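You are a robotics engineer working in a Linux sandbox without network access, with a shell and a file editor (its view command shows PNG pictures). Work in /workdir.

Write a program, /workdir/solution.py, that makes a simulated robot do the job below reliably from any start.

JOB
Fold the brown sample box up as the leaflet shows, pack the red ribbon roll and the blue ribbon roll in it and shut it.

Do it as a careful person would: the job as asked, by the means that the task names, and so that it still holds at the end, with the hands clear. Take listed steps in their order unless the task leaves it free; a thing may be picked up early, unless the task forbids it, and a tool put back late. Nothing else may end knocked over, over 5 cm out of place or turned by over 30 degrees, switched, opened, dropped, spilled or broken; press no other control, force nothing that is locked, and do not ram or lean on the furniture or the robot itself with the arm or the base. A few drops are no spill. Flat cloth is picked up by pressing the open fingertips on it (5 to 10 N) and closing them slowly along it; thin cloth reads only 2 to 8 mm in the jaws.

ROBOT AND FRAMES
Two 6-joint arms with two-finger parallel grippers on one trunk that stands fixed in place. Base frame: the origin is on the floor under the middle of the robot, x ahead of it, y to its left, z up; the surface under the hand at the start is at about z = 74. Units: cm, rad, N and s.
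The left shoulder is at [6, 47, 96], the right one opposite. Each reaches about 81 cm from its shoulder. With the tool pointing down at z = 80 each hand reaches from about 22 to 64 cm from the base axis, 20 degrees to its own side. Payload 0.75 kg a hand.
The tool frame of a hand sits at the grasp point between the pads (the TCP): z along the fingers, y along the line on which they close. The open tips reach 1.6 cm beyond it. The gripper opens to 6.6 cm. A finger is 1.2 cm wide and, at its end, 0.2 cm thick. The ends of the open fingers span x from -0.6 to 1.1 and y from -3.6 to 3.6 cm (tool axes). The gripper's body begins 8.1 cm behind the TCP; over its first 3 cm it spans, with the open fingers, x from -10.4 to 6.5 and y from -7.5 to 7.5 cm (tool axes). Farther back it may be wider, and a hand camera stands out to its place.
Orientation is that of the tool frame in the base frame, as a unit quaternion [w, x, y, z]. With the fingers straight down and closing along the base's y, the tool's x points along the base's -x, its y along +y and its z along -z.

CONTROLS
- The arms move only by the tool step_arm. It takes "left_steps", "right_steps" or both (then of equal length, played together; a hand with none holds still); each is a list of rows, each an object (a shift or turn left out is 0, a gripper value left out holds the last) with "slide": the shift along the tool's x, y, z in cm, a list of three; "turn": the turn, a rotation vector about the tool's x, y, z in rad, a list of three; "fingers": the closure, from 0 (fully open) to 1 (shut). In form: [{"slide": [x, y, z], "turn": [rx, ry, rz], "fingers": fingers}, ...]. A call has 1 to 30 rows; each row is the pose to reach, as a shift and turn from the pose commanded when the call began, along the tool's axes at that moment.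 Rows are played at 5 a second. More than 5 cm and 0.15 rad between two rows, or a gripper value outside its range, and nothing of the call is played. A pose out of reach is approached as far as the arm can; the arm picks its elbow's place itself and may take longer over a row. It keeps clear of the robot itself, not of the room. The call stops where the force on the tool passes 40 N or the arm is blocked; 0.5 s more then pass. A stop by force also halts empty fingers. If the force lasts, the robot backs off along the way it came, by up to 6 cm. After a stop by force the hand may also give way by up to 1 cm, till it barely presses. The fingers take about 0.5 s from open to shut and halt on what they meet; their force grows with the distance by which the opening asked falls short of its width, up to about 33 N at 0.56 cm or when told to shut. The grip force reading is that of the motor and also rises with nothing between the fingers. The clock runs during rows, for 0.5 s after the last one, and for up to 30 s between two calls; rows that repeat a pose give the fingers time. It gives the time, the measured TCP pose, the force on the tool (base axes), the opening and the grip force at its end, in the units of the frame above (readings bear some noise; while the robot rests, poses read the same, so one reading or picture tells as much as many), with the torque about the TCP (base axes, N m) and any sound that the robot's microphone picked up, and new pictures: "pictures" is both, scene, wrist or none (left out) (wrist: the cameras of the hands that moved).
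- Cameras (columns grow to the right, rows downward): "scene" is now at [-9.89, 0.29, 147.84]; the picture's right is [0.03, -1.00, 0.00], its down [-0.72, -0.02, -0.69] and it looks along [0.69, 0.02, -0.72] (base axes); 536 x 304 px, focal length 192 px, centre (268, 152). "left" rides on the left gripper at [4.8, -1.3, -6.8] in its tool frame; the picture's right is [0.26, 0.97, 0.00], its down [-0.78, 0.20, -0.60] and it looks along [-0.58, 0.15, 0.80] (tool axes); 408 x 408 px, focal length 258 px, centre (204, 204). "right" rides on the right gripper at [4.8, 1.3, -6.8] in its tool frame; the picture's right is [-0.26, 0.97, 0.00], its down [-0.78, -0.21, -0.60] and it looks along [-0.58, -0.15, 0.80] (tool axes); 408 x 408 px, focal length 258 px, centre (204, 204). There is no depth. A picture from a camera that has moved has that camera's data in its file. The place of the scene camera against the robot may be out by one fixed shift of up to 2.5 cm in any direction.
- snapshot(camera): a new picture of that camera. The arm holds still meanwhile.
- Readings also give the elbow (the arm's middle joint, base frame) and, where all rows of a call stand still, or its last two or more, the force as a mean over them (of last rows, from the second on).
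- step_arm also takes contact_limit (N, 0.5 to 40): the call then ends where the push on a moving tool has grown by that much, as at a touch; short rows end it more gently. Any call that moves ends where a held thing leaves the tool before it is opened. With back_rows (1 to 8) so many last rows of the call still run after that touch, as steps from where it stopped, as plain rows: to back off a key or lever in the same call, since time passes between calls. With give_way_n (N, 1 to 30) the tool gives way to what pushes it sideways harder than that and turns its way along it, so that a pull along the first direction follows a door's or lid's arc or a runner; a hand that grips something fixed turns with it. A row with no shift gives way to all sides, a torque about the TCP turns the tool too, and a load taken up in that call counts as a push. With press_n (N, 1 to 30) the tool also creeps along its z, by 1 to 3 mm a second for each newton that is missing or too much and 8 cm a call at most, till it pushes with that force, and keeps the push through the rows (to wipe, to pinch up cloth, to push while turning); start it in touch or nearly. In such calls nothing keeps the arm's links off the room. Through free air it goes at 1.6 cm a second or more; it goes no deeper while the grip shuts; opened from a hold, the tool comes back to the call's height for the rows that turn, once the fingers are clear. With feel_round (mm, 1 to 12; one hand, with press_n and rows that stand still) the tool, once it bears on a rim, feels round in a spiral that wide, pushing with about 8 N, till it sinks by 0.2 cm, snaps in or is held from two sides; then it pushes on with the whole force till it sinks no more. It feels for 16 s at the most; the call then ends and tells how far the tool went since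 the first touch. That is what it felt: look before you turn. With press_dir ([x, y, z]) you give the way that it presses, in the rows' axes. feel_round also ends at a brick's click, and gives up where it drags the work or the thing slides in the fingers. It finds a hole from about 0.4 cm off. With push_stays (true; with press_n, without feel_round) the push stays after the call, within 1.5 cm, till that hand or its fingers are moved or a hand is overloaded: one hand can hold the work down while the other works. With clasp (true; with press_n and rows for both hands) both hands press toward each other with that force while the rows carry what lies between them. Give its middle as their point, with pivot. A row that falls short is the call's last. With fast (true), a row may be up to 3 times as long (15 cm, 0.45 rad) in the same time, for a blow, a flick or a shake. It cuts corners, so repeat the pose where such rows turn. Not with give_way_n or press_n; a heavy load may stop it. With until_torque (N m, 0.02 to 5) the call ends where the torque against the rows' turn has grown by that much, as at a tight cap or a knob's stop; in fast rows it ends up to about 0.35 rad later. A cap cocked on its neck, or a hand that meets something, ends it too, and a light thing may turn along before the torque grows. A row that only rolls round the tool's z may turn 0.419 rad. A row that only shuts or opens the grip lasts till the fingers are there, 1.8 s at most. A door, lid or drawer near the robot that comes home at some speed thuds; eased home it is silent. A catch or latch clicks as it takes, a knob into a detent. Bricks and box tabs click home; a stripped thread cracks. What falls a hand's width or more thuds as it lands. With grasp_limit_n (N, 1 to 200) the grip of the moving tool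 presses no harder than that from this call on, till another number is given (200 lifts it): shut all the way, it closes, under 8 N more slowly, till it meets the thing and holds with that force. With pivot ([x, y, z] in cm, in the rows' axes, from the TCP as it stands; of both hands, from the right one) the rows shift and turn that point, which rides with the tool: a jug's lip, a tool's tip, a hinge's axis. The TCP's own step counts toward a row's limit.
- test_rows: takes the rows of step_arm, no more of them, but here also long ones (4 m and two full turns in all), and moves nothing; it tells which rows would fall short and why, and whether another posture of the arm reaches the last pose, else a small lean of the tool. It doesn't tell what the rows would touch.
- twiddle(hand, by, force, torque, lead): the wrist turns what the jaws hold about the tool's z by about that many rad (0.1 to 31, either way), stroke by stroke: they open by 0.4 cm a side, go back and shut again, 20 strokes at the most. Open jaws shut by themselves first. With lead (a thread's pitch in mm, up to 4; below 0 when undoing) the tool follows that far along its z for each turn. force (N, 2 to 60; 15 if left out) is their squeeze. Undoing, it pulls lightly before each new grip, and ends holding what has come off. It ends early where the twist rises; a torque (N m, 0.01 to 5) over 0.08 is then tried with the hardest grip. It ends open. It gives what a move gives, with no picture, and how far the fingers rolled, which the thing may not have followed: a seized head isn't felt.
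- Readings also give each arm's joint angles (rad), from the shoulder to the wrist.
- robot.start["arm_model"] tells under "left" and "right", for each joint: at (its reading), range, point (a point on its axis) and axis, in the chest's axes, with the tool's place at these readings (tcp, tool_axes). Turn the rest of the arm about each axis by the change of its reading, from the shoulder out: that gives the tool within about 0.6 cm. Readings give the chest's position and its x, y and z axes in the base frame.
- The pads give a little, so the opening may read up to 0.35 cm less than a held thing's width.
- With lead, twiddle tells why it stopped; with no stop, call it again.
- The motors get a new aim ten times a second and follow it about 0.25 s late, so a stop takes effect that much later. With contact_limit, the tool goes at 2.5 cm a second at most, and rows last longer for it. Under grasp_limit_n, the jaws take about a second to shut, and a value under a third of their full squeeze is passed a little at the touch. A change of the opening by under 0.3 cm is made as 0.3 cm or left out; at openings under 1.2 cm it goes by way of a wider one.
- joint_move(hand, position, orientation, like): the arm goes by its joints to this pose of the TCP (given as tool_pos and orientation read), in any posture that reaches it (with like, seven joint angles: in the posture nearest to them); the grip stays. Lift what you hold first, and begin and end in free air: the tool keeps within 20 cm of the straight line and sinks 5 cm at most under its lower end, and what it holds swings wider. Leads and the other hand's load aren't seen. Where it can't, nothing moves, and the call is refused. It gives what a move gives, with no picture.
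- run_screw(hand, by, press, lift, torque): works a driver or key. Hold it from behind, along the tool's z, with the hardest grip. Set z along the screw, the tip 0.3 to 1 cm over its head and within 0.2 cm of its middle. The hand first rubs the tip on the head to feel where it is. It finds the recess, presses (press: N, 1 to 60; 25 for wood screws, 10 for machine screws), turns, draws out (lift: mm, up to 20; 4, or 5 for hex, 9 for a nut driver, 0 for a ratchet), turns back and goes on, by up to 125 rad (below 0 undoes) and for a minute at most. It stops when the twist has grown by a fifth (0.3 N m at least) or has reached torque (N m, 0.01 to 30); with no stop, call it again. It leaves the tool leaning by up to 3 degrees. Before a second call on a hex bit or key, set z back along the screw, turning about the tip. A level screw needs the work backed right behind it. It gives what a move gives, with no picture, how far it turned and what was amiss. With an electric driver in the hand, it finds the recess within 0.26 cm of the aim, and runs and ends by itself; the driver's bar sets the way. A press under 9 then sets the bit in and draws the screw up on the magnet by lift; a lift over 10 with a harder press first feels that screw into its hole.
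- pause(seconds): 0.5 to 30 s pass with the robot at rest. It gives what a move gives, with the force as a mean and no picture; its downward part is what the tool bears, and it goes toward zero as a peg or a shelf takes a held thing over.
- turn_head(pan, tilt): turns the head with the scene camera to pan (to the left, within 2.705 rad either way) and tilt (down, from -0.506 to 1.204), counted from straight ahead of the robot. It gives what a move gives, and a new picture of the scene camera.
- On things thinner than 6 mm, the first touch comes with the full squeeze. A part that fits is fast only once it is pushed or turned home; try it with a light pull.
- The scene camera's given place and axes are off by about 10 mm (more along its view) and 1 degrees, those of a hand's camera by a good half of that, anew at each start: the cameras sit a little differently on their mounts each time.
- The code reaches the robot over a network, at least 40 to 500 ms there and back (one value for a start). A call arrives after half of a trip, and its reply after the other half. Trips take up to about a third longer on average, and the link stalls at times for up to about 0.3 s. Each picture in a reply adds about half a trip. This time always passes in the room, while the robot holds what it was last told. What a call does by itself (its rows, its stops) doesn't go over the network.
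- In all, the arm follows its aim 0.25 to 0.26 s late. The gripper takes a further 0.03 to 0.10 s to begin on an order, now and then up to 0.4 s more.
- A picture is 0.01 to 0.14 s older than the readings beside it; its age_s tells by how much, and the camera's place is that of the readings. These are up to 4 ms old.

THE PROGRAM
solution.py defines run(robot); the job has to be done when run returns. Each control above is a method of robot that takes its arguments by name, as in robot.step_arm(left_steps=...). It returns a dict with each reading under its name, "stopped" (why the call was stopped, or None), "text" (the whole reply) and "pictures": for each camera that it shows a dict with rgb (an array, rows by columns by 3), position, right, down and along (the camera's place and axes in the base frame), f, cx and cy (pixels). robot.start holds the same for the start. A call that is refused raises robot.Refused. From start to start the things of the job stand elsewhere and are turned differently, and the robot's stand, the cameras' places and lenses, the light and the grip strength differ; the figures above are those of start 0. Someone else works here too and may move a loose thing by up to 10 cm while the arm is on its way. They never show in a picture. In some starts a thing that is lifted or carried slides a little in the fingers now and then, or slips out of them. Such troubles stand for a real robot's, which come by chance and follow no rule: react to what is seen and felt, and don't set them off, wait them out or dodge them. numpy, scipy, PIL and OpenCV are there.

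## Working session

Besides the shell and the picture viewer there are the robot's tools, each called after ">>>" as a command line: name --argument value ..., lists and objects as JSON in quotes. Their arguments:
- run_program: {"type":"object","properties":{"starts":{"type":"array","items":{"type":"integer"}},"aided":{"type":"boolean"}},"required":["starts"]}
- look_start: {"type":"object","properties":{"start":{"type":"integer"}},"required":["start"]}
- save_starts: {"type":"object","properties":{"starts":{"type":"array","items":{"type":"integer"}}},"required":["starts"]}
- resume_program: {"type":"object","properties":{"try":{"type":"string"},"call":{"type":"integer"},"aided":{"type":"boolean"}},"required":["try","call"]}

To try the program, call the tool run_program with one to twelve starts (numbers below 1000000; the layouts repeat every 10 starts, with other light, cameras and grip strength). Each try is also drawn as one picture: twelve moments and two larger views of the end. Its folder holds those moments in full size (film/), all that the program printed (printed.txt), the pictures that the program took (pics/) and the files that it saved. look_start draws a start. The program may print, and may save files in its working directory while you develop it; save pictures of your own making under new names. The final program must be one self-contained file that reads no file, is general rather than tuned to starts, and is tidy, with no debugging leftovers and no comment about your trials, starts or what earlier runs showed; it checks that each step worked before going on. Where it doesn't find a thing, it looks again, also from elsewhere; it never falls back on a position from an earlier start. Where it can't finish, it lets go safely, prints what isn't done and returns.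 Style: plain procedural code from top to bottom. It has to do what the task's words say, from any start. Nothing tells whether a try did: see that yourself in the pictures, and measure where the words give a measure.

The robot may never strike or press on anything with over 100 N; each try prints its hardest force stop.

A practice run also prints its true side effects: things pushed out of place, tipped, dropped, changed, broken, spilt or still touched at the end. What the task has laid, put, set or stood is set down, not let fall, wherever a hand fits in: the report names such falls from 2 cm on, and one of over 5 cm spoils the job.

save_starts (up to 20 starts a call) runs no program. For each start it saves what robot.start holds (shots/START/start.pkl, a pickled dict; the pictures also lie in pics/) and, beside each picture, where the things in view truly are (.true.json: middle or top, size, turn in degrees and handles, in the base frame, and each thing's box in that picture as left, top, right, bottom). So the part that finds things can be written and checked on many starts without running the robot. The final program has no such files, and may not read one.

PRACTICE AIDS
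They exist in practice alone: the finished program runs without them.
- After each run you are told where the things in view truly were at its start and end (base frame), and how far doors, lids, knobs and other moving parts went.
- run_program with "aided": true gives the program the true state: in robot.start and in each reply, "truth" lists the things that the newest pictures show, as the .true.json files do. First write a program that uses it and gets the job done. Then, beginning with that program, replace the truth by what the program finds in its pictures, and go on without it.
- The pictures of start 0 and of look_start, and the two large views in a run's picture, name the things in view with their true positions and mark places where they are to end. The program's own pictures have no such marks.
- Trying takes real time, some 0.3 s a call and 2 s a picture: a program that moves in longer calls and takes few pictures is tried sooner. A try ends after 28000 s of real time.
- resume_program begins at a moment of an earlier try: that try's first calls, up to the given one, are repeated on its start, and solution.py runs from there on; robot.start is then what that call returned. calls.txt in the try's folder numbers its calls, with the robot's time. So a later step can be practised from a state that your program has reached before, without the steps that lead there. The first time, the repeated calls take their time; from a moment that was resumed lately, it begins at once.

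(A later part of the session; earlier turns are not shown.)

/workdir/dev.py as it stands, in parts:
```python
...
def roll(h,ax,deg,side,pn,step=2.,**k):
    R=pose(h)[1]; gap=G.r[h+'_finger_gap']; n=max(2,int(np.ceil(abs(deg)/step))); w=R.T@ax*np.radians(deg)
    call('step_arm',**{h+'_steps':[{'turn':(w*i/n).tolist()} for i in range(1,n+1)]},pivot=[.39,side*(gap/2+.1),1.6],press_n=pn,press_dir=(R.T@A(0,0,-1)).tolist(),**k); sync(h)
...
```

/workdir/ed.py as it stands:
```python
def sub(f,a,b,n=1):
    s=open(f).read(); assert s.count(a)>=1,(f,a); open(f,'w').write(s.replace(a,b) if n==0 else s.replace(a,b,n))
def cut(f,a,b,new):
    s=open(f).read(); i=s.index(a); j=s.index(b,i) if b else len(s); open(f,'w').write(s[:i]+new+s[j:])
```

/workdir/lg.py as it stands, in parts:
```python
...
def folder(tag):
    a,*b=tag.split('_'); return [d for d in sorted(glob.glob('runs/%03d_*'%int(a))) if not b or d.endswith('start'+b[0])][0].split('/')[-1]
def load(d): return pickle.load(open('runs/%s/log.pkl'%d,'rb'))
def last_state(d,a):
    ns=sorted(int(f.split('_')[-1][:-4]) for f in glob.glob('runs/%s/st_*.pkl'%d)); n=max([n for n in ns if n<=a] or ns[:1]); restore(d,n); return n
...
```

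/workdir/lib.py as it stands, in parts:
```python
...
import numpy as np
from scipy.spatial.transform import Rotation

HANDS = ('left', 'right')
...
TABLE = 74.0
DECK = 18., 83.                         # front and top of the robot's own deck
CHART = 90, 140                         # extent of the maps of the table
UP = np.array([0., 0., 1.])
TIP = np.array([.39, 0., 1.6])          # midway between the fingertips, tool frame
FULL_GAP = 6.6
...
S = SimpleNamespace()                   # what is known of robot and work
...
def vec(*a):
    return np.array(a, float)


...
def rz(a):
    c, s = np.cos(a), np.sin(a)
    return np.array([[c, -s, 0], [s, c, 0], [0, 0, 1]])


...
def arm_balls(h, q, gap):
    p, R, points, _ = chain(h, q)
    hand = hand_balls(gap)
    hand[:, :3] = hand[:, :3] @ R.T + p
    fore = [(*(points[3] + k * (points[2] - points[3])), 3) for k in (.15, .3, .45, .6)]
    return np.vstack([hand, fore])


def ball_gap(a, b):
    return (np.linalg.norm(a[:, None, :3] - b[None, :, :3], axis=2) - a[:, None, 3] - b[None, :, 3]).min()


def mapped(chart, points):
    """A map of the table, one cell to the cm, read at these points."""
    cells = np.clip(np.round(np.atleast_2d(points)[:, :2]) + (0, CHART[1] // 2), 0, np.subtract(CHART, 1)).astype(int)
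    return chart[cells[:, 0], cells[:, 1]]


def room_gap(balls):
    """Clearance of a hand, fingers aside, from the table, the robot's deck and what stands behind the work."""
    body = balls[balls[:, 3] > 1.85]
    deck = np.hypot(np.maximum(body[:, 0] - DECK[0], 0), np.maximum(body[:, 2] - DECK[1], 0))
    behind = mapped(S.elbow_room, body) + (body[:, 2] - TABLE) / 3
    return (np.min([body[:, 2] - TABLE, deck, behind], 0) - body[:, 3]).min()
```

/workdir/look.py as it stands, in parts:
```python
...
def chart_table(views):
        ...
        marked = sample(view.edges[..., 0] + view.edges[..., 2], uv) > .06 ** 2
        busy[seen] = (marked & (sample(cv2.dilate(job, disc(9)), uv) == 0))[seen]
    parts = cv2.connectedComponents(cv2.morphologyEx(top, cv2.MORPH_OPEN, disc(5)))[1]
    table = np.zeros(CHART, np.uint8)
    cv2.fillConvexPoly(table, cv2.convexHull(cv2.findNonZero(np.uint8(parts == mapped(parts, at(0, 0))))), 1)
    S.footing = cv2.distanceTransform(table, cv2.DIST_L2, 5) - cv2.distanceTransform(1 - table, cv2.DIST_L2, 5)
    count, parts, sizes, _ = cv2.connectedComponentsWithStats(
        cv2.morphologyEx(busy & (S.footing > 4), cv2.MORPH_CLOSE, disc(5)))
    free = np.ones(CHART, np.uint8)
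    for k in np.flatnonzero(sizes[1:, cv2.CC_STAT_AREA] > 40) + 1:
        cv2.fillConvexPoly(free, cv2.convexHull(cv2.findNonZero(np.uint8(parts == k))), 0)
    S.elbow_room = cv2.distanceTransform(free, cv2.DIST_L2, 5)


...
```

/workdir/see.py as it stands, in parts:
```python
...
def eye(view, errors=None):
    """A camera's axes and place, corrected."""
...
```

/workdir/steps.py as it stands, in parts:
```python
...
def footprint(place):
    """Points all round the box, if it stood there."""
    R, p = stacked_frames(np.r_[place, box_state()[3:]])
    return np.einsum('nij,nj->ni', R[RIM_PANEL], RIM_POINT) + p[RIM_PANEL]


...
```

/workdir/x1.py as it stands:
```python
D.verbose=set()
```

```bash
cd /workdir && cat t4.py; cat lg.py; cat m6.py; cat hook.py; ls runs/077_start56; head -50 runs/077_start56/calls.txt; cat runs/077_start56/printed.txt | head -30
```

```text
from lg import *
for tag in sys.argv[1:]:
    d=folder(tag); L=load(d); last=None
    setup((40,0,180))
    for i,name,k,r in L:
        for t in r.get('truth',[]):
            if 'leaflet' in t['name']:
                c=np.r_[t['centre'],t['yaw']]
                if last is None: print(t)
                if last is None or np.abs(c-last).max()>.3: print(tag,i,name,k.get('hand'),c, r.get('right_tool_pos'), r.get('stopped'))
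                last=c
import sys,glob
from off import *
def folder(tag):
    a,*b=tag.split('_'); return [d for d in sorted(glob.glob('runs/%03d_*'%int(a))) if not b or d.endswith('start'+b[0])][0].split('/')[-1]
def load(d): return pickle.load(open('runs/%s/log.pkl'%d,'rb'))
def last_state(d,a):
    ns=sorted(int(f.split('_')[-1][:-4]) for f in glob.glob('runs/%s/st_*.pkl'%d)); n=max([n for n in ns if n<=a] or ns[:1]); restore(d,n); return n
if __name__=='__main__':
    d=folder(sys.argv[1]); a,b=int(sys.argv[2]),int(sys.argv[3]); last_state(d,a)
    for i,name,k,r in load(d):
        if a<i<=b and 't' in r and name in('step_arm','joint_move'):
            h=k.get('hand') or ('left' if 'left_steps' in k else 'right')
            S.now=r; p,R=tips(h); B=rz(S.place[2]); g=gap(h)
            print(i,h[0],len(k.get(h+'_steps',[])),'p%s'%round(k.get('press_n',0)),*([inbox(p).round(1)] if g<.3 else [inbox(p+R[:,1]*g/2).round(1),inbox(p-R[:,1]*g/2).round(1)]),'z',np.degrees(np.arcsin((B.T@R[:,2])[:2])).round(0),'g%.1f'%g,'F',(B.T@vec(*r[h+'_force'])).round(0),*(['M',(B.T@vec(*r[h+'_moment']))[:2].round(2)] if len(sys.argv)>4 else []),'STOP' if r.get('stopped') else '')
from lg import *
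# both hands + truth angles: m6.py RUN_START a b KEYS
d=folder(sys.argv[1]); a,b=int(sys.argv[2]),int(sys.argv[3]); last_state(d,a); B=rz(S.place[2]).T; K=sys.argv[4].split(',')
f=lambda v,n=1:' '.join('%.*f'%(n,x) for x in v)
for i,name,k,r in load(d):
    if a<=i<=b and 't' in r and name!='pause':
        S.now=r; T={SHORT.get(t['name'].replace('brown sample box','').strip(),t['name'].replace('brown sample box','').strip()):t for t in r.get('truth',[])}
        h=k.get('hand') or ('left' if 'left_steps' in k else 'right'); bx=T.get('')
        print(i,h[0],'p%d'%k.get('press_n',0),'[%s] g%.1f F[%s]'%(f(inbox(tips(h)[0])),gap(h),f(B@vec(*r[h+'_force']),0)),'box[%s]'%f(inbox(vec(*bx['centre']))) if bx else '',*['%s=%.0f'%(n,T[n]['now']) for n in K if n in T],'STOP' if r.get('stopped') else '',r.get('heard') or '')


# ================================================================ dev hook
import pickle, time, traceback, os
np.set_printoptions(precision=2, suppress=True, linewidth=170)
LOG=[]; D=SimpleNamespace(n=0,verbose=set(),file=None,depth=[],T={},t0=time.time())
SHORT={'left side':'LS','right side':'RS','left front ear':'LFE','right front ear':'RFE','left back ear':'LBE','right back ear':'RBE','front wall':'FW','wall top':'WT','inner wall':'IW','back wall':'BW','lid':'LID','left lid wing':'LW','right lid wing':'RW','lid flap':'FL'}
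def log(*a):
    if D.file is None: D.file=open('dev.txt','w')
    print(D.n,*a,file=D.file,flush=True)
_call=call
def call(name,**k):
    D.n+=1
    try: r=_call(name,**k)
    except S.robot.Refused as e:
        log('REFUSED',name,str(e)[:100]); raise
    LOG.append((D.n,name,k,r))
    if r.get('stopped') and 'left the tool' not in r['stopped']: log('STOP',D.depth[-1:],name,r['stopped'][:110])
    for key in r:
        if 'out of reach' in key: log('REACH',key)
    if r.get('heard'): log('HEARD',r['heard'])
    for t in r.get('truth',[]):
        n=t['name'].replace('brown sample box','').strip()
        D.T[n if 'roll' not in n else n+str(np.round(t['centre'][:2]))]=t
    return r
def inbox(p): return rz(S.place[2]).T@(p-at(0,0))
def brief(h,tag='',*cams):
    D.T={}
    for c in cams or ['scene']: call('snapshot',camera=c)
    T=D.T; p,R=tips(h); b=T.get('',{})
    log(' ',tag,h[0],inbox(p).round(1),'g%.1f'%gap(h),(rz(S.place[2]).T@vec(*S.now[h+'_force'])).round(0),'box',inbox(vec(*b['centre']))[:2].round(1) if b else '',b.get('tilt'),*['%s=%.0f'%(SHORT[n],T[n]['now']) for n in SHORT if n in T and n in S.expected])
def save():
    d={k:v for k,v in vars(S).items() if k!='robot'}
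    if S.hold: d['hold']=SimpleNamespace(**{**vars(S.hold),'kind':(S.hold.kind[0].__name__,S.hold.kind[1])})
    d['now']={k:v for k,v in S.now.items() if k!='pictures'}
    os.makedirs('st',exist_ok=True); pickle.dump(d,open('st_%d.pkl'%D.n,'wb'))
def restore(d,n):
    vars(S).update(pickle.load(open('/workdir/runs/%s/st_%d.pkl'%(d,n),'rb'))); D.n=n
    if S.hold: S.hold.kind=(globals()[S.hold.kind[0]],S.hold.kind[1])
_look=look
def look():
    old=dict(S.angles); D.T={}; t=time.process_time(); _look(); T=D.T; b=T.get('',{})
    e=np.r_[S.place[:2]-b['centre'][:2],(np.degrees(S.place[2])-b['yaw']+180)%360-180] if b else np.zeros(3)
    log('look t%.0f'%S.now['t'],'(%.1f %.1f %.0f)'%(*S.place[:2],np.degrees(S.place[2])),'e(%.1f %.1f %.0f)'%tuple(e),
        *['%s=%.0f'%(SHORT[n],S.angles[n])+('/%.0f'%T[n]['now'] if n in T else '') for n in SHORT if abs(S.angles[n]-old[n])>3 or n in T and abs(T[n]['now']-S.angles[n])>4],
        'cpu%.0f'%(time.process_time()-t))
    save()
def wrap(name,show=True):
    f=globals()[name]
    def g(*a,**k):
        if show: log(name,*[x for x in a if isinstance(x,(str,int,float,np.ndarray))])
        D.depth.append(name)
        try: return f(*a,**k)
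        except Upset:
            if show: log('UPSET in',name,[x.name+':%d'%x.lineno for x in traceback.extract_tb(__import__('sys').exc_info()[2])][-3:])
            raise
        finally: D.depth.pop()
    g.__name__=name; globals()[name]=g
for _n in 'stroke bend erect carry drag fold_ear raise_front roll_over lift_lid tuck_lid press_lid move_roll withdraw'.split(): wrap(_n)
_refine=refine
def refine(*a,**k):
    r=_refine(*a,**k)
    if len(a)>4: log('calibrated miss %.2f'%r[1],*[np.degrees(S.errors[CAMERAS[h]][6:]).round(1) for h in HANDS])
    return r
_moved=box_moved
def box_moved():
    r=_moved()
    if r: log('BOX MOVED')
    return r
_trace=trace
def trace(plan,path,press,hold=0,**k):
    _trace(plan,path,press,hold,**k)
    if hold: brief(plan.h,'bent: want %s got %.0f'%(np.round(path[-1],1),rolled(plan,tips(plan.h))))
_feasible=feasible
def feasible(plan):
    if plan.score<.6: log('  score %.1f margin %.1f'%(plan.score,plan.margin),getattr(plan,'h',''))
    return _feasible(plan)
_arrange=arrange
def arrange(p,*a):
    t=time.process_time(); r=_arrange(p,*a); t=time.process_time()-t
    if t>8: log('  arrange',p.__name__,'%.1f cpu%.0f'%(r.score,t))
    return r
_strive=strive
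def strive(h,*a,**k):
    r=_strive(h,*a,**k)
    if D.verbose&set(D.depth): brief(h,'%s short %.1f'%(inbox(a[0]).round(1),r))
    return r
def resume(d,n,*steps):
    r=S.robot; restore(d,n); S.robot=r
    try:
        for step in steps: step()
    except GiveUp as e: log('GIVE UP',e); withdraw()
_run=run
def run(robot):
    try:
        if 'test' in globals():
            robot.start.setdefault('chest position',[0,0,96]); S.robot=robot; test()
        else: _run(robot)
    except Exception:
        log(traceback.format_exc()); raise
    finally:
        log('end real %.0f'%(time.time()-D.t0)); pickle.dump(LOG,open('log.pkl','wb'))
calls.txt
dev.txt
film
film.png
log.pkl
pics
printed.txt
solution.py
1 1.2 s turn_head
2 4.3 s joint_move
3 5.8 s joint_move
4 7.0 s pause
5 7.2 s snapshot
6 7.5 s snapshot
7 7.9 s snapshot
8 10.9 s joint_move
9 12.0 s pause
10 12.2 s snapshot
11 14.0 s joint_move
12 15.2 s pause
13 15.3 s snapshot
14 16.6 s joint_move
15 17.8 s pause
16 17.9 s snapshot
17 20.1 s joint_move
18 21.3 s pause
19 21.4 s snapshot
20 24.8 s joint_move
21 26.0 s pause
22 26.1 s snapshot
23 28.3 s joint_move
24 29.4 s pause
25 29.6 s snapshot
26 31.1 s joint_move
27 32.3 s pause
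28 32.5 s snapshot
29 35.2 s joint_move
30 35.4 s snapshot
31 39.2 s joint_move
32 40.4 s pause
33 40.6 s snapshot
34 43.7 s joint_move
35 44.9 s pause
36 45.0 s snapshot
37 47.2 s joint_move
38 48.4 s pause
39 48.6 s snapshot
40 51.8 s joint_move
41 53.0 s pause
42 53.1 s snapshot
43 55.7 s joint_move
44 56.9 s pause
45 57.0 s snapshot
46 59.9 s joint_move
47 61.1 s pause
48 61.3 s snapshot
49 63.4 s joint_move
50 64.7 s step_arm
Stopped: a hand met something - not done: survey, fold sides, fold ears, fold front, fold lid edges, fold back wall, pack rolls, shut box
```

View /workdir/runs/077_start56/film.png

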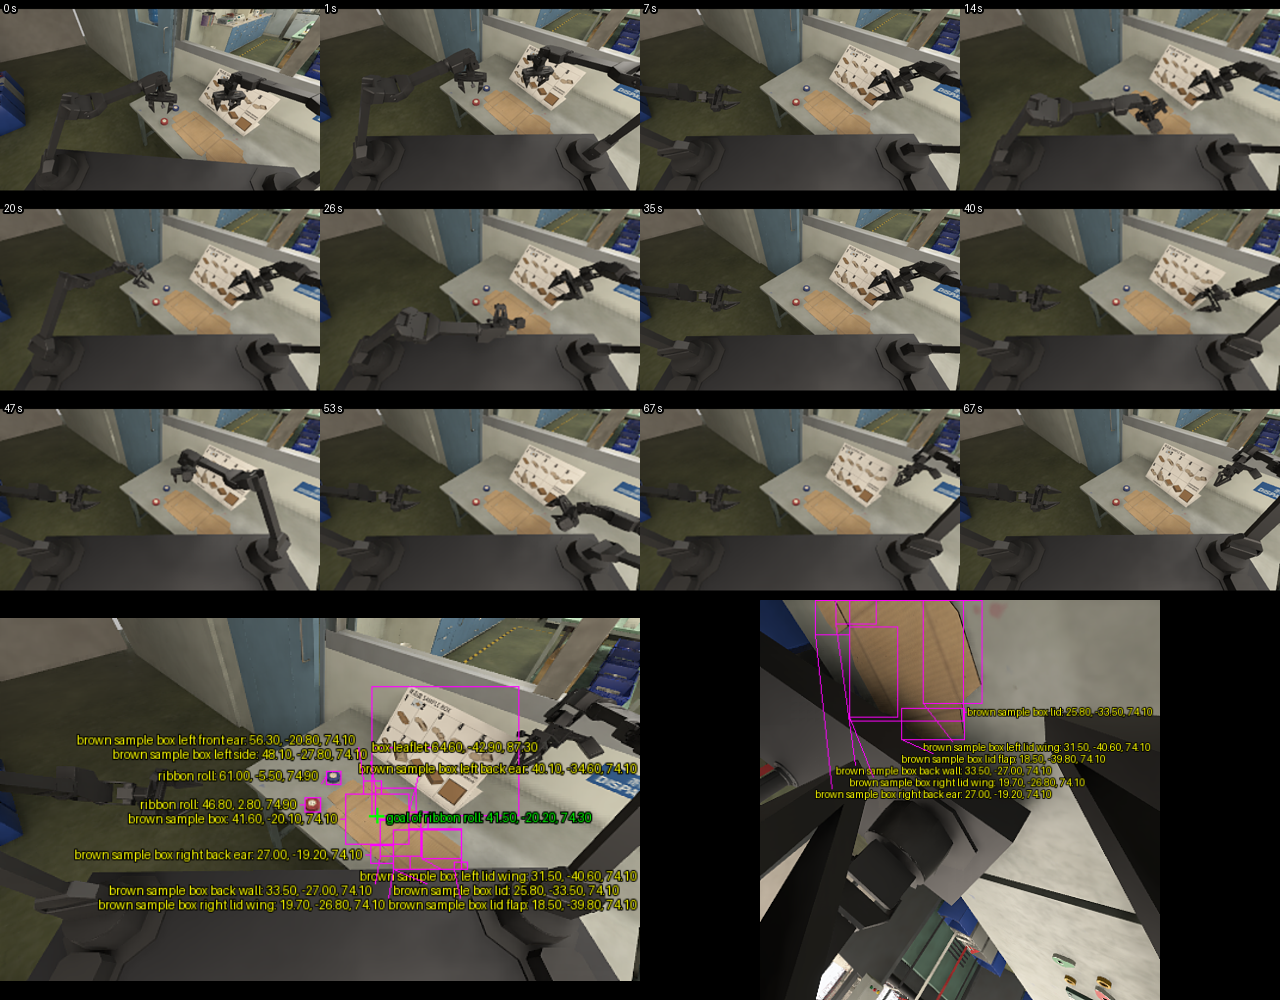

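```bash
cd /workdir && cat off.py; cat mock.py; python3 t4.py 77_56 75_26 76_30; ls shots | tr '\n' ' '; ls shots/0 shots/0/pics
```

```text
# offline planner checks
import sys,pickle
exec(open('solution.py').read().split('def test():')[0])
MODEL={'left': {'at': [0.52255, -0.24312, 0.0, 1.9628, 0.00017, 1.4392, 0.51924], 'range': [[-3.05433, 3.05433], [-1.81514, 1.22173], [0.0, 0.0], [0.03491, 3.10669], [-3.05433, 3.05433], [-1.8326, 2.19911], [-3.05433, 3.05433]], 'point': [[6.0, 47.0, -4.8], [6.0, 47.0, 0.0], [6.0, 47.0, 0.0], [4.75, 47.72, 30.55], [21.89, 37.85, 27.59], [30.46, 32.91, 26.1], [30.3, 33.0, 15.63]], 'axis': [[0.0, 0.0, -1.0], [0.4992, 0.8665, 0.0], [0.0, 0.0, 0.0], [0.4992, 0.8665, 0.0], [-0.8569, 0.4936, 0.1483], [0.4991, 0.8665, -0.0002], [0.015, -0.0084, 0.9999]], 'slides': [False, False, False, False, False, False, False], 'tcp': [30.17, 33.08, 6.13], 'tool_axes': [[-0.9999, 0.0025, 0.0142], [0.0026, 1.0, 0.0084], [-0.0142, 0.0084, -0.9999]]}, 'right': {'at': [-0.36739, 0.10577, 0.0, 1.87797, -0.00052, 1.18525, -0.36477], 'range': [[-3.05433, 3.05433], [-1.81514, 1.22173], [0.0, 0.0], [0.03491, 3.10669], [-3.05433, 3.05433], [-1.8326, 2.19911], [-3.05433, 3.05433]], 'point': [[6.0, -47.0, -4.81], [6.0, -47.0, 0.0], [6.0, -47.0, 0.0], [14.48, -50.26, 29.2], [31.58, -56.84, 21.18], [40.13, -60.13, 17.16], [39.86, -60.04, 6.69]], 'axis': [[0.0, 0.0, 1.0], [0.3591, 0.9333, 0.0], [0.0, 0.0, 0.0], [0.3591, 0.9333, 0.0], [0.8548, -0.329, -0.4013], [0.3589, 0.9334, -0.0005], [-0.0258, 0.0094, -0.9996]], 'slides': [False, False, False, False, False, False, False], 'tcp': [39.62, -59.95, -2.8], 'tool_axes': [[-0.9997, 0.0031, 0.025], [0.0033, 1.0, 0.0093], [-0.025, 0.0094, -0.9996]]}}
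def setup(place,angles={},rolls={}):
    S.now={'chest position':[0,0,96]}
    S.arm={h:read_arm(MODEL[h]) for h in HANDS}
    S.angles={n:0. for n in PANELS if n!='floor'}; S.rolls=rolls
    L={v:k for k,v in SHORT.items()}
    S.angles.update({L[k]:v for k,v in angles.items()}); S.place=vec(place[0],place[1],np.radians(place[2])); S.elbow_room=np.full(CHART,50.); S.footing=np.full(CHART,50.); S.loose=set()
def state(d,n):
    restore(d,n)
def why(h,poses,opening,obstacles,other=None):
    for pose in poses:
        q=solve(h,*pose)
        if q is None: print('  none'); continue
        b=arm_balls(h,q,opening)
        print('  q',q.round(2),'ease %.1f room %.1f obst %.1f other %.1f'%(10*ease(h,q),room_gap(b),ball_gap(b[b[:,3]>1.85],obstacles),9 if other is None else ball_gap(b,other)-1))
from v6 import *
import v6,v1,off
G=off.__dict__
class Refused(Exception): pass
class Mock:
    Refused=Refused
    def __init__(s,st): s.start=st; s.now={k:v for k,v in st.items() if k!='pictures'}; s.sent={h:chain(h,np.delete(st[h+'_joint angles'],2))[:2] for h in HANDS}; s.worst=9
    def rep(s,dt): s.now=dict(s.now,t=s.now['t']+dt,stopped=None,text=''); return s.now
    def put(s,h,p,R):
        q=solve(h,p+R@TIP,R)
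        if q is None or ease(h,q)<-.1: log('BAD POSE',D.depth,h,q); 
        if q is not None: s.now=dict(s.now); s.now[h+"_joint angles"]=np.insert(q+SAG*weight_torque(h,q)-DRAG*S.arm[h].lag,2,0).tolist()
        s.sent[h]=p,R
    def joint_move(s,hand,position,orientation,like):
        s.put(hand,vec(*position),Rotation.from_quat(np.roll(orientation,-1)).as_matrix()); return s.rep(3)
    def step_arm(s,**k):
        for h in HANDS:
            rows=k.get(h+'_steps')
            if rows:
                P=[(np.zeros(3),np.zeros(3))]+[(vec(*r['slide']),vec(*r['turn'])) for r in rows]
                for a,b in zip(P,P[1:]):
                    if np.linalg.norm(a[0]-b[0])>5 or np.linalg.norm(rotvec(rot(a[1]).T@rot(b[1])))>.15: log('BIG ROW',D.depth,[x.name for x in traceback.extract_stack()][-7:-3])
                p,R=s.sent[h]; s.put(h,p+R@P[-1][0],R@rot(P[-1][1])); g=6.6*(1-rows[-1]['fingers'])
                s.now[h+'_finger_gap']=max(g,5.45) if 'move_roll' in D.depth else max(g,4) if 'stroke' in D.depth and S.angles[CUR[0]]<25 else g
                n=len(rows)
        return s.rep(.5+.2*n)
    def snapshot(s,camera): return {}
    def pause(s,seconds): return s.rep(seconds)
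def fake_look():
    for h in HANDS:
        if h not in S.busy: G['park'](h)
    S.angles.update(S.expected); S.expected={}
CUR=['x']; _st=G['stroke']
def st_(n): CUR[0]=n; _st(n)
G['stroke']=st_
_mv=G['move_roll']
def mv(c,t):
    G['find_roll']=lambda v,c:(S.rolls[c],1); _mv(c,t); S.rolls[c]=t.put[0][:2]
for s in map(int,sys.argv[1:]):
    v,st=survey_start(s); keep=dict(vars(S)); r=Mock(st); D.n=0; D.file=open('/tmp/mock%d.txt'%s,'w'); begin(r)
    for k in ('place','rolls','footing','elbow_room'): setattr(S,k,keep[k])
    G.update(look=fake_look,box_moved=lambda:False,picture=lambda c:None,move_roll=mv); t=time.time()
    try:
        for step in STEPS[1:]: step(); log('==',step.__name__,S.place.round(1))
        print(s,'ok t%.0f calls %d cpu %.0f'%(S.now['t'],D.n,time.time()-t))
    except GiveUp as e: print(s,'GIVE UP',e)
{'name': 'box leaflet', 'centre': [61.7, -45.5, 87.3], 'size': [42.0, 19.3, 26.5], 'yaw': -145.0, 'tilt': 0, 'foot_top_z': [74.0, 100.5]}
77_56 1 turn_head None [  61.7  -45.5   87.3 -145. ] [40.2, -29.55, 98.14] None
77_56 49 joint_move right [  64.6  -42.9   87.3 -145. ] [39.29, -52.92, 86.99] stopped (right hand): the arm was blocked (hand on something outside); the commanded pose is now the measured one
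{'name': 'box leaflet', 'centre': [61.7, -45.5, 87.3], 'size': [42.0, 19.3, 26.5], 'yaw': -145.0, 'tilt': 0, 'foot_top_z': [74.0, 100.5]}
75_26 3 joint_move right [  61.7  -45.5   87.3 -145. ] [32.82, -37.26, 100.15] None
75_26 49 joint_move right [  79.8  -25.9   87.3 -161. ] [48.12, -11.67, 91.45] None
{'name': 'box leaflet', 'centre': [60.8, -47.5, 87.3], 'size': [42.0, 19.3, 26.5], 'yaw': -147.0, 'tilt': 0, 'foot_top_z': [74.0, 100.5]}
76_30 1 turn_head None [  60.8  -47.5   87.3 -147. ] [47.55, -31.78, 96.88] None
76_30 398 joint_move right [  61.1  -48.2   87.3 -145. ] [33.33, -37.29, 99.76] None
76_30 425 joint_move right [  61.6  -49.    87.3 -143. ] [33.29, -37.24, 99.85] None
0 1 10 11 12 13 14 15 16 17 18 19 2 3 4 5 6 7 8 9 shots/0:
pics
start.pkl

shots/0/pics:
000_left.json
000_left.png
000_left.true.json
000_right.json
000_right.png
000_right.true.json
000_scene.json
000_scene.png
000_scene.true.json
```

```bash
cd /workdir && cat v6.py; cat > ch.py <<'E'
# replay a run's survey and draw the chart with the true leaflet: ch.py 77_56 ...
from lg import *
import off
G=off.__dict__
class Done(Exception): pass
def leaflet(L):
    for i,name,k,r in L:
        for t in r.get('truth',[]):
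            if 'leaflet' in t['name']: return t
def poly(t):
    R=rz(np.radians(t['yaw'])); a,b=t['size'][0]/2,t['size'][1]/2
    return np.array([vec(*t['centre'])+R@vec(x,y,0) for x,y in ((a,b),(-a,b),(-a,-b),(a,-b))])[:,:2]
def drawchart(t,k=4):
    im=np.zeros((*CHART,3),np.uint8); im[S.footing>0]=(90,90,90); im[S.elbow_room==0]=(0,0,200)
    im=cv2.resize(im,None,fx=k,fy=k,interpolation=cv2.INTER_NEAREST)
    P=lambda p:(int((p[1]+70.5)*k),int((p[0]+.5)*k))
    p=poly(t)
    for a,b in zip(p,np.roll(p,1,0)): cv2.line(im,P(a),P(b),(0,255,0),1)
    for q in footprint(S.place): cv2.circle(im,P(q),1,(0,160,255))
    return np.ascontiguousarray(im[::-1,::-1])
if __name__=='__main__':
    ims=[]
    for tag in sys.argv[1:]:
        d=folder(tag); L=load(d); last_state(d,0); ims.append(drawchart(leaflet(L),3))
        cv2.putText(ims[-1],tag,(5,15),0,.5,(255,255,255))
    while len(ims)%3: ims.append(0*ims[0])
    cv2.imwrite('/tmp/ch.png',np.vstack([np.hstack(ims[i:i+3]) for i in range(0,len(ims),3)]))
E
python3 ch.py 75_26 76_30 76_36 77_40 77_46 77_50 77_41 77_42 77_43 77_44 77_45 77_47 77_48 77_49
```

```text
from v1 import *
from mont import mont
def survey_start(s):
    st=pickle.load(open(f'shots/{s}/start.pkl','rb'))
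    T=[t for f in glob.glob(f'shots/{s}/pics/*.true.json') for t in json.load(open(f))['things']]
    b=[t for t in T if t['name']=='brown sample box'][0]
    setup((*b['centre'][:2],b['yaw'])); S.now=st; vsetup()
    v=digest('scene',st['pictures']['scene']); x=box_state()
    refine([v],x,np.r_[.001,.001,.0001,np.zeros(14)],(2,1,.5,.5),True,[align(v,x)[1]])
    S.rolls={c:find_roll(v,c)[0] for c in COLOURS}
    chart_table([v]); return v,st
if __name__=='__main__':
  ims=[]
  for s in range(20):
    v,st=survey_start(s)
    x,y=np.mgrid[:CHART[0],:CHART[1]]
    im=sample(st['pictures']['scene']['rgb'][...,::-1].copy(),project(v,np.dstack([x,y-70,0*x+74])))
    im[S.elbow_room==0,1]=255; im[S.footing<0,2]=200
    im=cv2.resize(im[::-1,::-1],None,fx=2,fy=2); cv2.putText(im,str(s),(3,14),0,.5,(0,255,255),1); ims.append(im)
  mont(ims,'v/a.png',5,1)
```

View /tmp/ch.png

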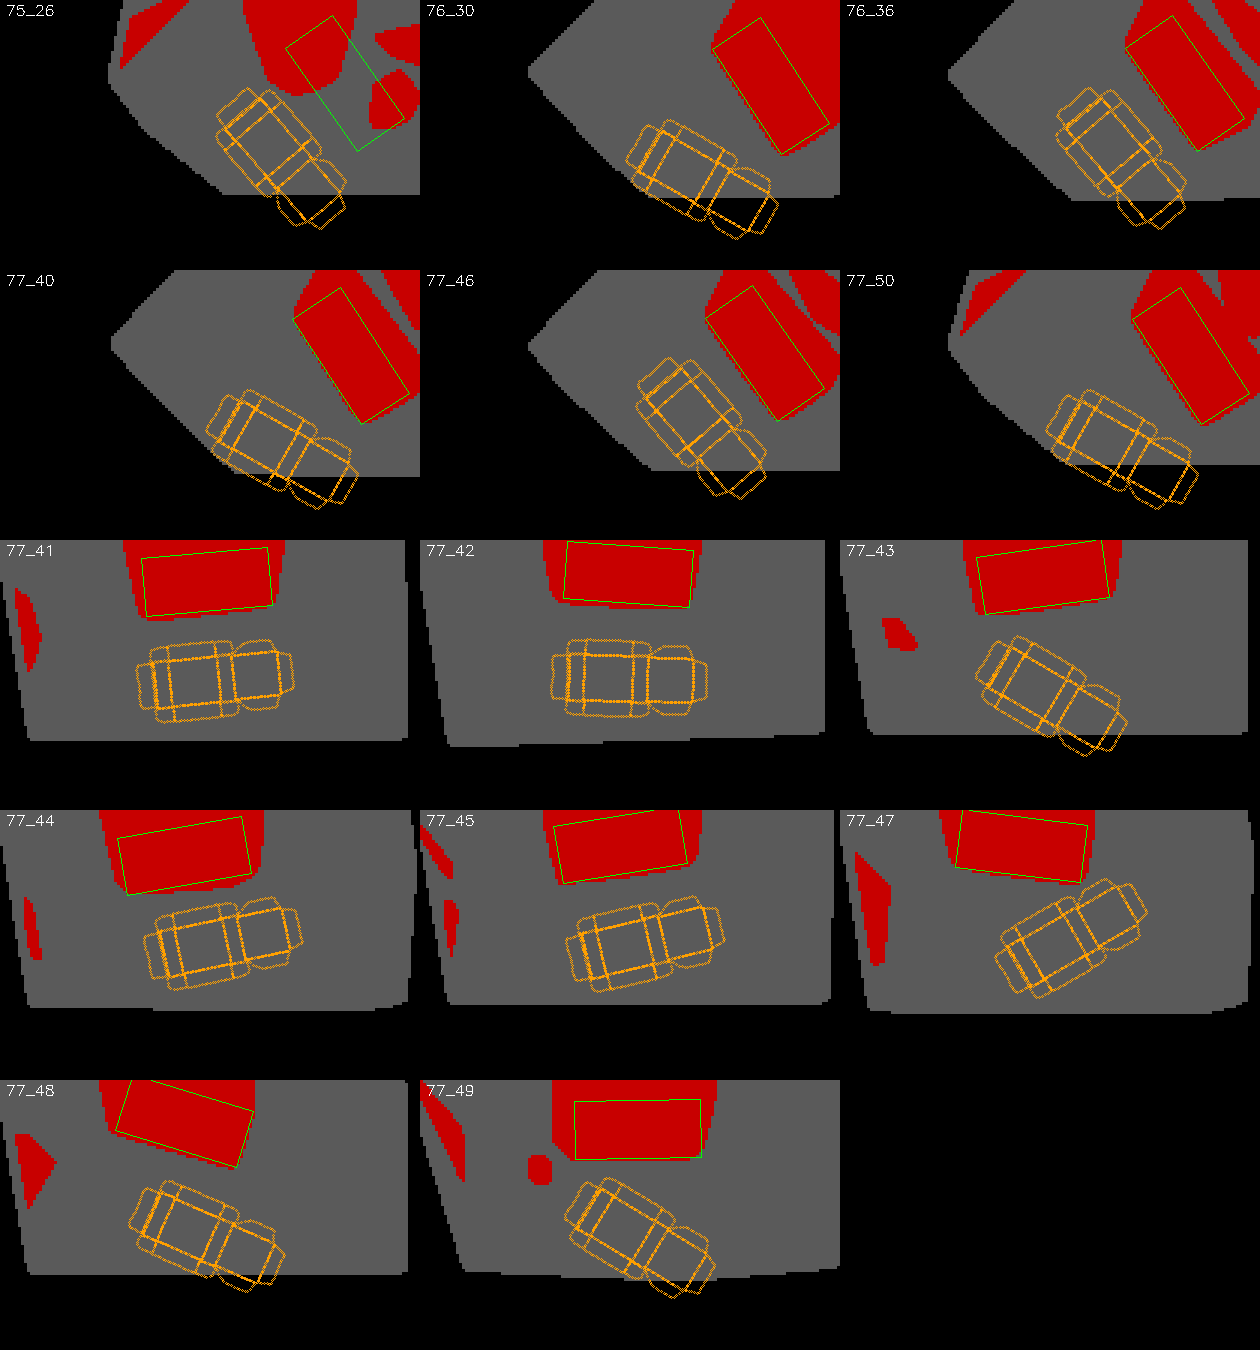

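```bash
cd /workdir && grep -n "elbow_room\|mapped(" *.py | grep -v "^solution\|^ch.py"; df -h . | tail -1; du -sh runs; cat pack.py; nproc
```

```text
lib.py:156:def mapped(chart, points):
lib.py:166:    behind = mapped(S.elbow_room, body) + (body[:, 2] - TABLE) / 3
look.py:141:    cv2.fillConvexPoly(table, cv2.convexHull(cv2.findNonZero(np.uint8(parts == mapped(parts, at(0, 0))))), 1)
look.py:148:    S.elbow_room = cv2.distanceTransform(free, cv2.DIST_L2, 5)
main.py:109:    S.footing = S.elbow_room = np.full(CHART, 50.)
mock.py:41:    for k in ('place','rolls','footing','elbow_room'): setattr(S,k,keep[k])
off.py:10:    S.angles.update({L[k]:v for k,v in angles.items()}); S.place=vec(place[0],place[1],np.radians(place[2])); S.elbow_room=np.full(CHART,50.); S.footing=np.full(CHART,50.); S.loose=set()
pack.py:90:        if (mapped(S.footing, centre) > 5 and mapped(S.elbow_room, centre) > 7 and remoteness(centre) < within
steps.py:99:    margins = [mapped(S.footing, rim[RIM_PANEL == 0]).min() - 1, mapped(S.elbow_room, rim).min() - 2.5]
steps.py:210:    footing = mapped(S.footing, crease + (span - inside) * out)[0] / 2
v6.py:18:    im[S.elbow_room==0,1]=255; im[S.footing<0,2]=200
/dev/vda        252G   11G   71G  13% /
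9.0G	runs


# ---------------------------------------------------------------- the rolls

BERTHS = (-3.3, -1), (3.3, -1)


def packed(colour):
    return colour in S.rolls and (np.abs(in_box(S.rolls[colour])) < 6).all()


def vantage(tip, R):
    """A place over that grip from which the hand's camera shows the whole roll."""
    return tip + 9 * UP + R[:, 0] * max(-9 * R[2, 0] - 1.3, 0)


def plan_grip(h, colour, point, lean, obstacles, picking=False):
    """The best way for the open fingers to stand round that roll there, at this lean."""
    others = np.array([(*p, TABLE + 1, 2.9) for c, p in S.rolls.items() if c != colour] + [(0, 0, 0, 0)])
    choices = []
    for heading in range(0, 360, 15):
        across = about(UP, heading) @ way(0, 1)
        R = about(across, lean) @ frame(-UP, across)
        tip = point + .49 * abs(np.sin(np.radians(lean))) * UP + .4 * R[:, 2] / -R[2, 2] * (1, 1, 0) * (abs(lean) < 40)
        margin = comfort(h, [(tip, R), (tip + 8 * UP, R)] + [(vantage(tip, R), R)] * picking, FULL_GAP, obstacles)
        if margin > 0:
            balls = arm_balls(h, solve(h, tip, R), FULL_GAP)
            margin = min(margin, ball_gap(balls, others) + .6, ball_gap(balls, obstacles[obstacles[:, 3] < 1]) + .6)
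        choices.append(option(margin, abs(lean) / 40, h=h, lean=lean, pose=(tip, R)))
    return best_of(choices)


def plan_picks(colour):
    roll, obstacles = vec(*S.rolls[colour], TABLE + .55), work_balls()
    return [plan_grip(h, colour, roll, lean, obstacles, True)
            for h in HANDS for lean in (0, -12, 12, -24, 24, -35, 35, -43, 43, -50, 50)]


def plan_move(colour, picks, targets):
    """One hand that reaches both the roll and a target at the same lean."""
    obstacles, choices = work_balls(), []
    for pick in picks:
        for target in targets if pick.margin > 0 else ():
            put = plan_grip(pick.h, colour, target + .7 * UP, pick.lean, obstacles)
            choices.append(option(min(pick.margin, put.margin), abs(pick.lean) / 40, h=pick.h, pick=pick.pose, put=put.pose))
    return best_of(choices)


def move_roll(colour, plan):
    h, (tip, R) = plan.h, plan.pick
    arrive(h, tip + 9 * UP, R)
    follow(h, [(vantage(tip, R), R)], 1.5, gaps=FULL_GAP, hold=2)
    found = find_roll(picture(h), colour)
    if not found or np.linalg.norm(found[0] - S.rolls[colour]) > 2:
        raise Upset
    tip = tip + vec(*(found[0] - S.rolls[colour]), 0)
    follow(h, [(tip + 2.5 * UP, R)], 1.5)
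    strive(h, tip + 2.5 * UP, R, FULL_GAP, 2, 1)
    strive(h, tip, R, FULL_GAP, 1, 1)
    nudge(h, gaps=0, hold=4, grasp_limit_n=25)
    if gap(h) < ROLL_WIDTH - .9:
        raise Upset
    S.laden = h
    first, last = (tip + 7.5 * UP, R), (plan.put[0] + 7 * UP, plan.put[1])
    postures = np.linspace(solve(h, *first), solve(h, *last), 7)
    path = [(point, chain(h, q)[1]) for point, q in zip(np.linspace(first[0], last[0], 7), postures)]
    for pose in path + [(plan.put[0] + 1.5 * UP, plan.put[1])]:
        follow(h, [pose], 1.5)
        if gap(h) < ROLL_WIDTH - 1.2:
            S.laden = None
            raise Upset
    strive(h, *plan.put, 0, 2, 1)
    nudge(h, gaps=FULL_GAP, hold=2)
    S.laden = None
    follow(h, [(plan.put[0] + 9 * UP, plan.put[1])], 1.5)


def distance_to_work(centre, goal):
    return min(np.linalg.norm(footprint(place)[:, :2] - centre, axis=1).min() for place in places_between(S.place, goal))


def remoteness(centre):
    return min(np.linalg.norm(centre - S.arm[h].shoulder[:2]) for h in HANDS)


def set_aside(colour, goal, within=80):
    """Move a roll to a handy spot that the box doesn't pass on its way to the goal. False if there is none."""
    picks, spots = plan_picks(colour), [vec(x, y) for x in range(26, 64, 2) for y in range(-40, 41, 2)]
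    for centre in sorted(spots, key=lambda p: np.linalg.norm(p - S.rolls[colour]) + 2 * max(remoteness(p) - 58, 0)):
        if (mapped(S.footing, centre) > 5 and mapped(S.elbow_room, centre) > 7 and remoteness(centre) < within
                and all(np.linalg.norm(centre - S.rolls[other]) > 8.5 for other in S.rolls if other != colour)
                and distance_to_work(centre, goal) > 8.5):
            plan = plan_move(colour, picks, [vec(*centre, TABLE)])
            if plan.margin > .1:
                move_roll(colour, plan)
                return True
    return False


def plan_pack(colour):
    taken = [in_box(S.rolls[other]) for other in COLOURS if packed(other)]
    berths = [at(*berth, CARD) for berth in BERTHS if all(np.linalg.norm(berth - place) > 4 for place in taken)]
    return plan_move(colour, plan_picks(colour), berths)


def pack(colour):
    """Straight into the box if that can be done; else the roll is first fetched nearer, or the box is moved."""
    seek_roll(colour)
    plan = plan_pack(colour)
    if plan.margin > .3:
        move_roll(colour, plan)
    elif not set_aside(colour, S.place, remoteness(S.rolls[colour]) - 4):
        move_roll(colour, arrange(plan_pack, colour))
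2
```

```bash
cd /workdir && cat runs/077_start47/dev.txt | cut -c1-190; cat runs/077_start50/dev.txt | cut -c1-190
```

```text
57 calibrated miss 0.31 [ 0.2  0.1 -0.3  0.5 -0.7  2.3] [ 0.1  0.1  0.  -1.9  0.1  0.6]
61 stroke left side
93 look t136 (43.8 -1.8 210) e(-0.0 -0.3 -0) cpu0
93 stroke left side
125 look t188 (43.7 -1.0 209) e(-0.0 -0.3 0) cpu0
125 stroke left side
156 look t240 (41.5 -1.8 209) e(0.0 -0.2 -0) cpu0
156 stroke left side
188 look t295 (40.4 -2.0 210) e(-0.0 -0.2 -0) cpu0
188 stroke left side
221 look t351 (40.5 -1.5 212) e(0.0 -0.2 -0) LS=2/7 cpu0
221 stroke left side
241 STOP ['stroke'] step_arm stopped in row 9 (left hand): the force on the tool passed its limit at 40 N (the readings are from after the 
241 UPSET in stroke ['stroke:1354', 'nudge:279', 'play:260']
241 withdraw
248 look t396 (39.0 -3.9 216) e(-0.0 -0.2 -0) LS=8/9 cpu1
248 stroke left side
261 STOP ['stroke'] step_arm stopped in row 6 (left hand): the force on the tool passed its limit at 40 N (the readings are from after the 
261 UPSET in stroke ['stroke:1354', 'nudge:279', 'play:260']
261 withdraw
269 look t430 (38.5 -6.0 219) e(-0.0 -0.2 -0) cpu1
269 stroke left side
294 look t475 (38.3 -6.2 218) e(-0.0 -0.2 -1) cpu0
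294 stroke left side
307 STOP ['stroke'] step_arm stopped in row 4 (left hand): the force on the tool passed its limit at 40 N (the readings are from after the 
307 UPSET in stroke ['stroke:1354', 'nudge:279', 'play:260']
307 withdraw
315 look t508 (37.0 -8.8 219) e(-0.1 -0.3 -0) cpu1
315 stroke left side
315 drag [0. 3. 0.]
331 look t532 (37.5 -5.9 218) e(-0.0 -0.3 0) cpu1
358 look t580 (37.4 -5.5 215) e(-0.0 -0.2 -0) cpu0
358 withdraw
358 end real 265
57 calibrated miss 0.23 [ 0.2  0.2 -0.6  0.5 -0.4  5.5] [-0.7 -0.1 -0.4  0.1  2.2 -0.8]
61 move_roll red
85 look t103 (32.6 -18.8 151) e(-0.1 -0.2 -0) cpu0
85 move_roll blue
110 look t134 (32.6 -18.8 151) e(-0.1 -0.2 -0) cpu0
110 stroke left side
139 look t177 (32.4 -18.9 147) e(-0.1 -0.3 -0) cpu0
139 stroke left side
170 look t223 (31.8 -19.0 143) e(-0.1 -0.2 -0) cpu0
170 stroke left side
182 STOP ['stroke'] step_arm stopped in row 3 (right hand): the force on the tool passed its limit at 40 N (the readings are from after the
182 UPSET in stroke ['stroke:1354', 'nudge:279', 'play:260']
182 withdraw
190 look t250 (30.3 -16.9 140) e(-0.1 -0.1 -1) cpu1
190 stroke left side
214 look t287 (29.9 -16.9 138) e(-0.1 -0.2 -1) cpu0
214 stroke left side
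236 look t321 (28.9 -16.7 138) e(-0.1 -0.2 -0) LS=73/72 cpu1
236 bend left side 154
243   bent: want [25.2  2.2] got 28 r [-5.2 -0.4  1. ] g2.4 [ 1.  3. 27.] box [-0.1 -0.3] 0 LS=143 LFE=-18 LBE=-18
251 look t345 (28.0 -16.6 138) e(-0.1 -0.2 -0) LS=82/82 cpu2
251 stroke right side
251 carry [40.   -8.    3.14]
265 look t370 (40.3 -7.7 179) e(0.1 -0.2 -1) cpu1
292 look t411 (41.5 -7.7 181) e(-0.0 -0.2 -0) cpu1
292 stroke right side
301 STOP ['stroke'] step_arm stopped in row 4 (right hand): the force on the tool passed its limit at 40 N (the readings are from after the
301 UPSET in stroke ['slide:303', 'nudge:279', 'play:260']
301 withdraw
308 look t432 (42.8 -6.8 181) e(0.1 -0.3 -1) cpu1
308 stroke right side
329 look t466 (44.0 -6.6 182) e(0.1 -0.3 -1) cpu1
329 stroke right side
351 look t500 (44.3 -6.7 185) e(0.1 -0.3 -1) RS=63/65 cpu2
351 bend right side 154
359   bent: want [25.1  1.9] got 26 r [5.  1.6 1. ] g2.1 [-3.  2. 25.] box [-0.  -0.5] 0 RS=147 RFE=-28 RBE=-28
367 look t526 (44.1 -6.9 186) e(-0.0 -0.3 -0) RS=84/83 RFE=-10/-11 RBE=-12/-11 cpu2
367 stroke inner wall
367 carry [ 34.   -14.     3.14]
381 look t549 (34.0 -13.9 180) e(-0.1 -0.2 -1) cpu1
381   score 0.5 margin 0.5 right
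416 look t597 (34.2 -13.7 180) e(-0.1 -0.2 -1) cpu1
416 stroke inner wall
416   score 0.5 margin 0.5 right
451 look t646 (34.5 -13.5 180) e(-0.1 -0.2 -0) cpu1
451 stroke inner wall
451   score 0.6 margin 0.6 right
486 look t696 (34.8 -13.4 180) e(-0.1 -0.2 -0) cpu1
486 stroke inner wall
486   score 0.4 margin 0.4 right
521 look t746 (35.2 -13.1 179) e(-0.1 -0.1 -1) cpu1
521 stroke inner wall
521 carry [ 34.   -14.     3.14]
534 look t765 (34.0 -13.9 180) e(-0.1 -0.2 -1) cpu1
534   score 0.5 margin 0.5 right
569 look t813 (34.3 -13.8 180) e(-0.1 -0.2 0) cpu2
569 stroke inner wall
569   score 0.5 margin 0.5 right
604 look t864 (34.6 -13.6 180) e(-0.1 -0.2 -0) cpu1
604 stroke inner wall
604   score 0.6 margin 0.6 right
639 look t912 (34.9 -13.4 179) e(-0.1 -0.2 -1) cpu2
639 stroke inner wall
639   score 0.3 margin 0.3 right
674 look t964 (35.2 -13.2 179) e(-0.1 -0.2 -1) cpu2
674 withdraw
674 end real 481
```

```bash
cd /workdir && cat > e1.py <<'E'
from ed import *
sub('lib.py',"from scipy.spatial.transform import Rotation\n","from scipy.ndimage import distance_transform_edt\nfrom scipy.spatial.transform import Rotation\n")
sub('lib.py',"CHART = 90, 140                         # extent of the maps of the table\n","CHART = 90, 140                         # extent of the maps of the table\nHEADROOM = 40                           # and their height over it\n")
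cut('lib.py',"def mapped(","\0" if 0 else "def room_gap(",'''def mapped(chart, points):
    """A map of the table or of the room over it, one cell to the cm, read at these points."""
    cells = np.atleast_2d(points)[:, :chart.ndim] + (0, CHART[1] // 2, -TABLE)[:chart.ndim]
    return chart[tuple(np.clip(np.round(cells), 0, np.subtract(chart.shape, 1)).astype(int).T)]


''')
sub('lib.py','''    """Clearance of a hand, fingers aside, from the table, the robot's deck and what stands behind the work."""
''','''    """Clearance of a hand from what stands on the table and, fingers aside, from the table and the robot's deck."""
''')
sub('lib.py','''    behind = mapped(S.elbow_room, body) + (body[:, 2] - TABLE) / 3
    return (np.min([body[:, 2] - TABLE, deck, behind], 0) - body[:, 3]).min()''','''    return min((np.minimum(body[:, 2] - TABLE, deck) - body[:, 3]).min(), (mapped(S.elbow_room, balls) - balls[:, 3]).min())''')
sub('look.py','''    free = np.ones(CHART, np.uint8)
''','''    covered = np.zeros(CHART, np.uint8)
''')
sub('look.py','''        cv2.fillConvexPoly(free, cv2.convexHull(cv2.findNonZero(np.uint8(parts == k))), 0)
    S.elbow_room = cv2.distanceTransform(free, cv2.DIST_L2, 5)
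''','''        cv2.fillConvexPoly(covered, cv2.convexHull(cv2.findNonZero(np.uint8(parts == k))), 1)
    sight = spots.reshape(-1, 3) - views[0].eye[1]      # a thing may rise steeply from its near edge on
    sight /= np.hypot(sight[:, :1], sight[:, 1:2])
    depth = sum(mapped(covered, spots.reshape(-1, 3) - k * sight) for k in range(10)).reshape(CHART)
    S.elbow_room = distance_transform_edt(np.arange(HEADROOM) >= 3 * (covered * depth)[..., None])
''')
sub('main.py',"    S.footing = S.elbow_room = np.full(CHART, 50.)\n","    S.footing, S.elbow_room = np.full(CHART, 50.), np.full((*CHART, HEADROOM), 50.)\n")
sub('pack.py',"mapped(S.elbow_room, centre) > 7","mapped(S.elbow_room[..., 0], centre) > 7")
sub('hook.py',"    d['now']=","    d['elbow_room']=S.elbow_room.astype(np.float16)\n    d['now']=")
sub('hook.py',"; D.n=n\n","; D.n=n\n    if S.elbow_room.ndim==2: S.elbow_room=lift_chart(S.elbow_room==0)\n    S.elbow_room=S.elbow_room.astype(float)\n")
sub('hook.py',"def restore(d,n):",'''def lift_chart(covered):
    x,y=np.mgrid[:CHART[0],:CHART[1]]; spots=np.dstack([x,y-70,0*x+74.]).reshape(-1,3); sight=spots-(-10,0,148); sight/=np.hypot(sight[:,:1],sight[:,1:2])
    covered=covered.astype(np.uint8); depth=sum(mapped(covered,spots-k*sight) for k in range(10)).reshape(CHART)
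    return distance_transform_edt(np.arange(HEADROOM)>=3*(covered*depth)[...,None])
def restore(d,n):''')
sub('off.py',"S.elbow_room=np.full(CHART,50.)","S.elbow_room=np.full((*CHART,HEADROOM),50.)")
sub('ch.py',"S.elbow_room==0","S.elbow_room[...,0]==0")
sub('v6.py',"S.elbow_room==0","S.elbow_room[...,0]==0")
E
python3 e1.py && ./mk.sh x1.py && cat > t5.py <<'E'
# clearance of logged joint moves from the mapped and the true leaflet
from ch import *
def board(t):
    R=rz(np.radians(t['yaw'])); c=vec(*t['centre'][:2],74)
    s=1 if (R@vec(0,1,0))@c<0 else -1
    return np.array([(*(c+R@vec(x,s*(9.65-13.4*k),26.5*k)),0) for x in np.linspace(-21,21,22) for k in np.linspace(0,1,15)])
for tag in sys.argv[1:]:
    ref=tag.split(':')[-1]; tag=tag.split(':')[0]
    d=folder(tag); L=load(d); last_state(folder(ref),0); B=board(leaflet(L)); prev=None; out=[]
    for i,name,k,r in L:
        if 't' not in r: continue
        if name=='joint_move' and prev:
            h=k['hand']; a=np.delete(prev[h+'_joint angles'],2); b=np.delete(k['like'],2)
            bs=[arm_balls(h,q,6.6) for q in np.linspace(a,b,17)]
            m=min((mapped(S.elbow_room,x)-x[:,3]).min() for x in bs); t=min(ball_gap(x,B) for x in bs)
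            if t<3 or m<2: out.append('%d%s map %.1f true %.1f'%(i,h[0],m,t))
        prev=r
    print(tag,*out,sep=' | ')
E
python3 t5.py 77_56:77_46 75_26:77_46 76_30 76_36 77_40 77_46 77_50 77_47 77_48 77_41
```

```text
77_56 | 31r map 0.3 true 1.4 | 34r map 0.3 true 1.3 | 46r map 0.2 true 2.2 | 49r map -3.3 true -1.1
75_26 | 31r map 0.3 true 2.0 | 34r map -0.2 true 1.9 | 46r map 0.2 true 3.1 | 49r map -3.3 true -1.4 | 972r map 1.6 true 6.7 | 1156r map 1.6 true 6.4
76_30 | 34r map 1.3 true 3.9 | 46r map 1.6 true 4.7 | 49r map 0.2 true 2.8 | 1136r map 1.1 true 7.4
76_36 | 31r map -0.5 true 0.9 | 34r map -0.5 true 0.9 | 35r map -2.5 true 1.7 | 44r map 0.0 true 1.8
77_40 | 31r map 0.5 true 3.2 | 34r map 1.1 true 3.3 | 49r map 0.5 true 4.0 | 1202r map 1.1 true 6.7 | 1231r map 0.3 true 3.3
77_46 | 31r map 0.3 true 1.1 | 34r map 0.5 true 1.0 | 35r map -2.5 true 0.9 | 44r map -0.6 true 1.4 | 1066r map 1.6 true 6.8 | 1113r map 1.9 true 6.5 | 1279r map -1.1 true 0.8
77_50 | 49r map 0.4 true 3.5
77_47
77_48
77_41
```

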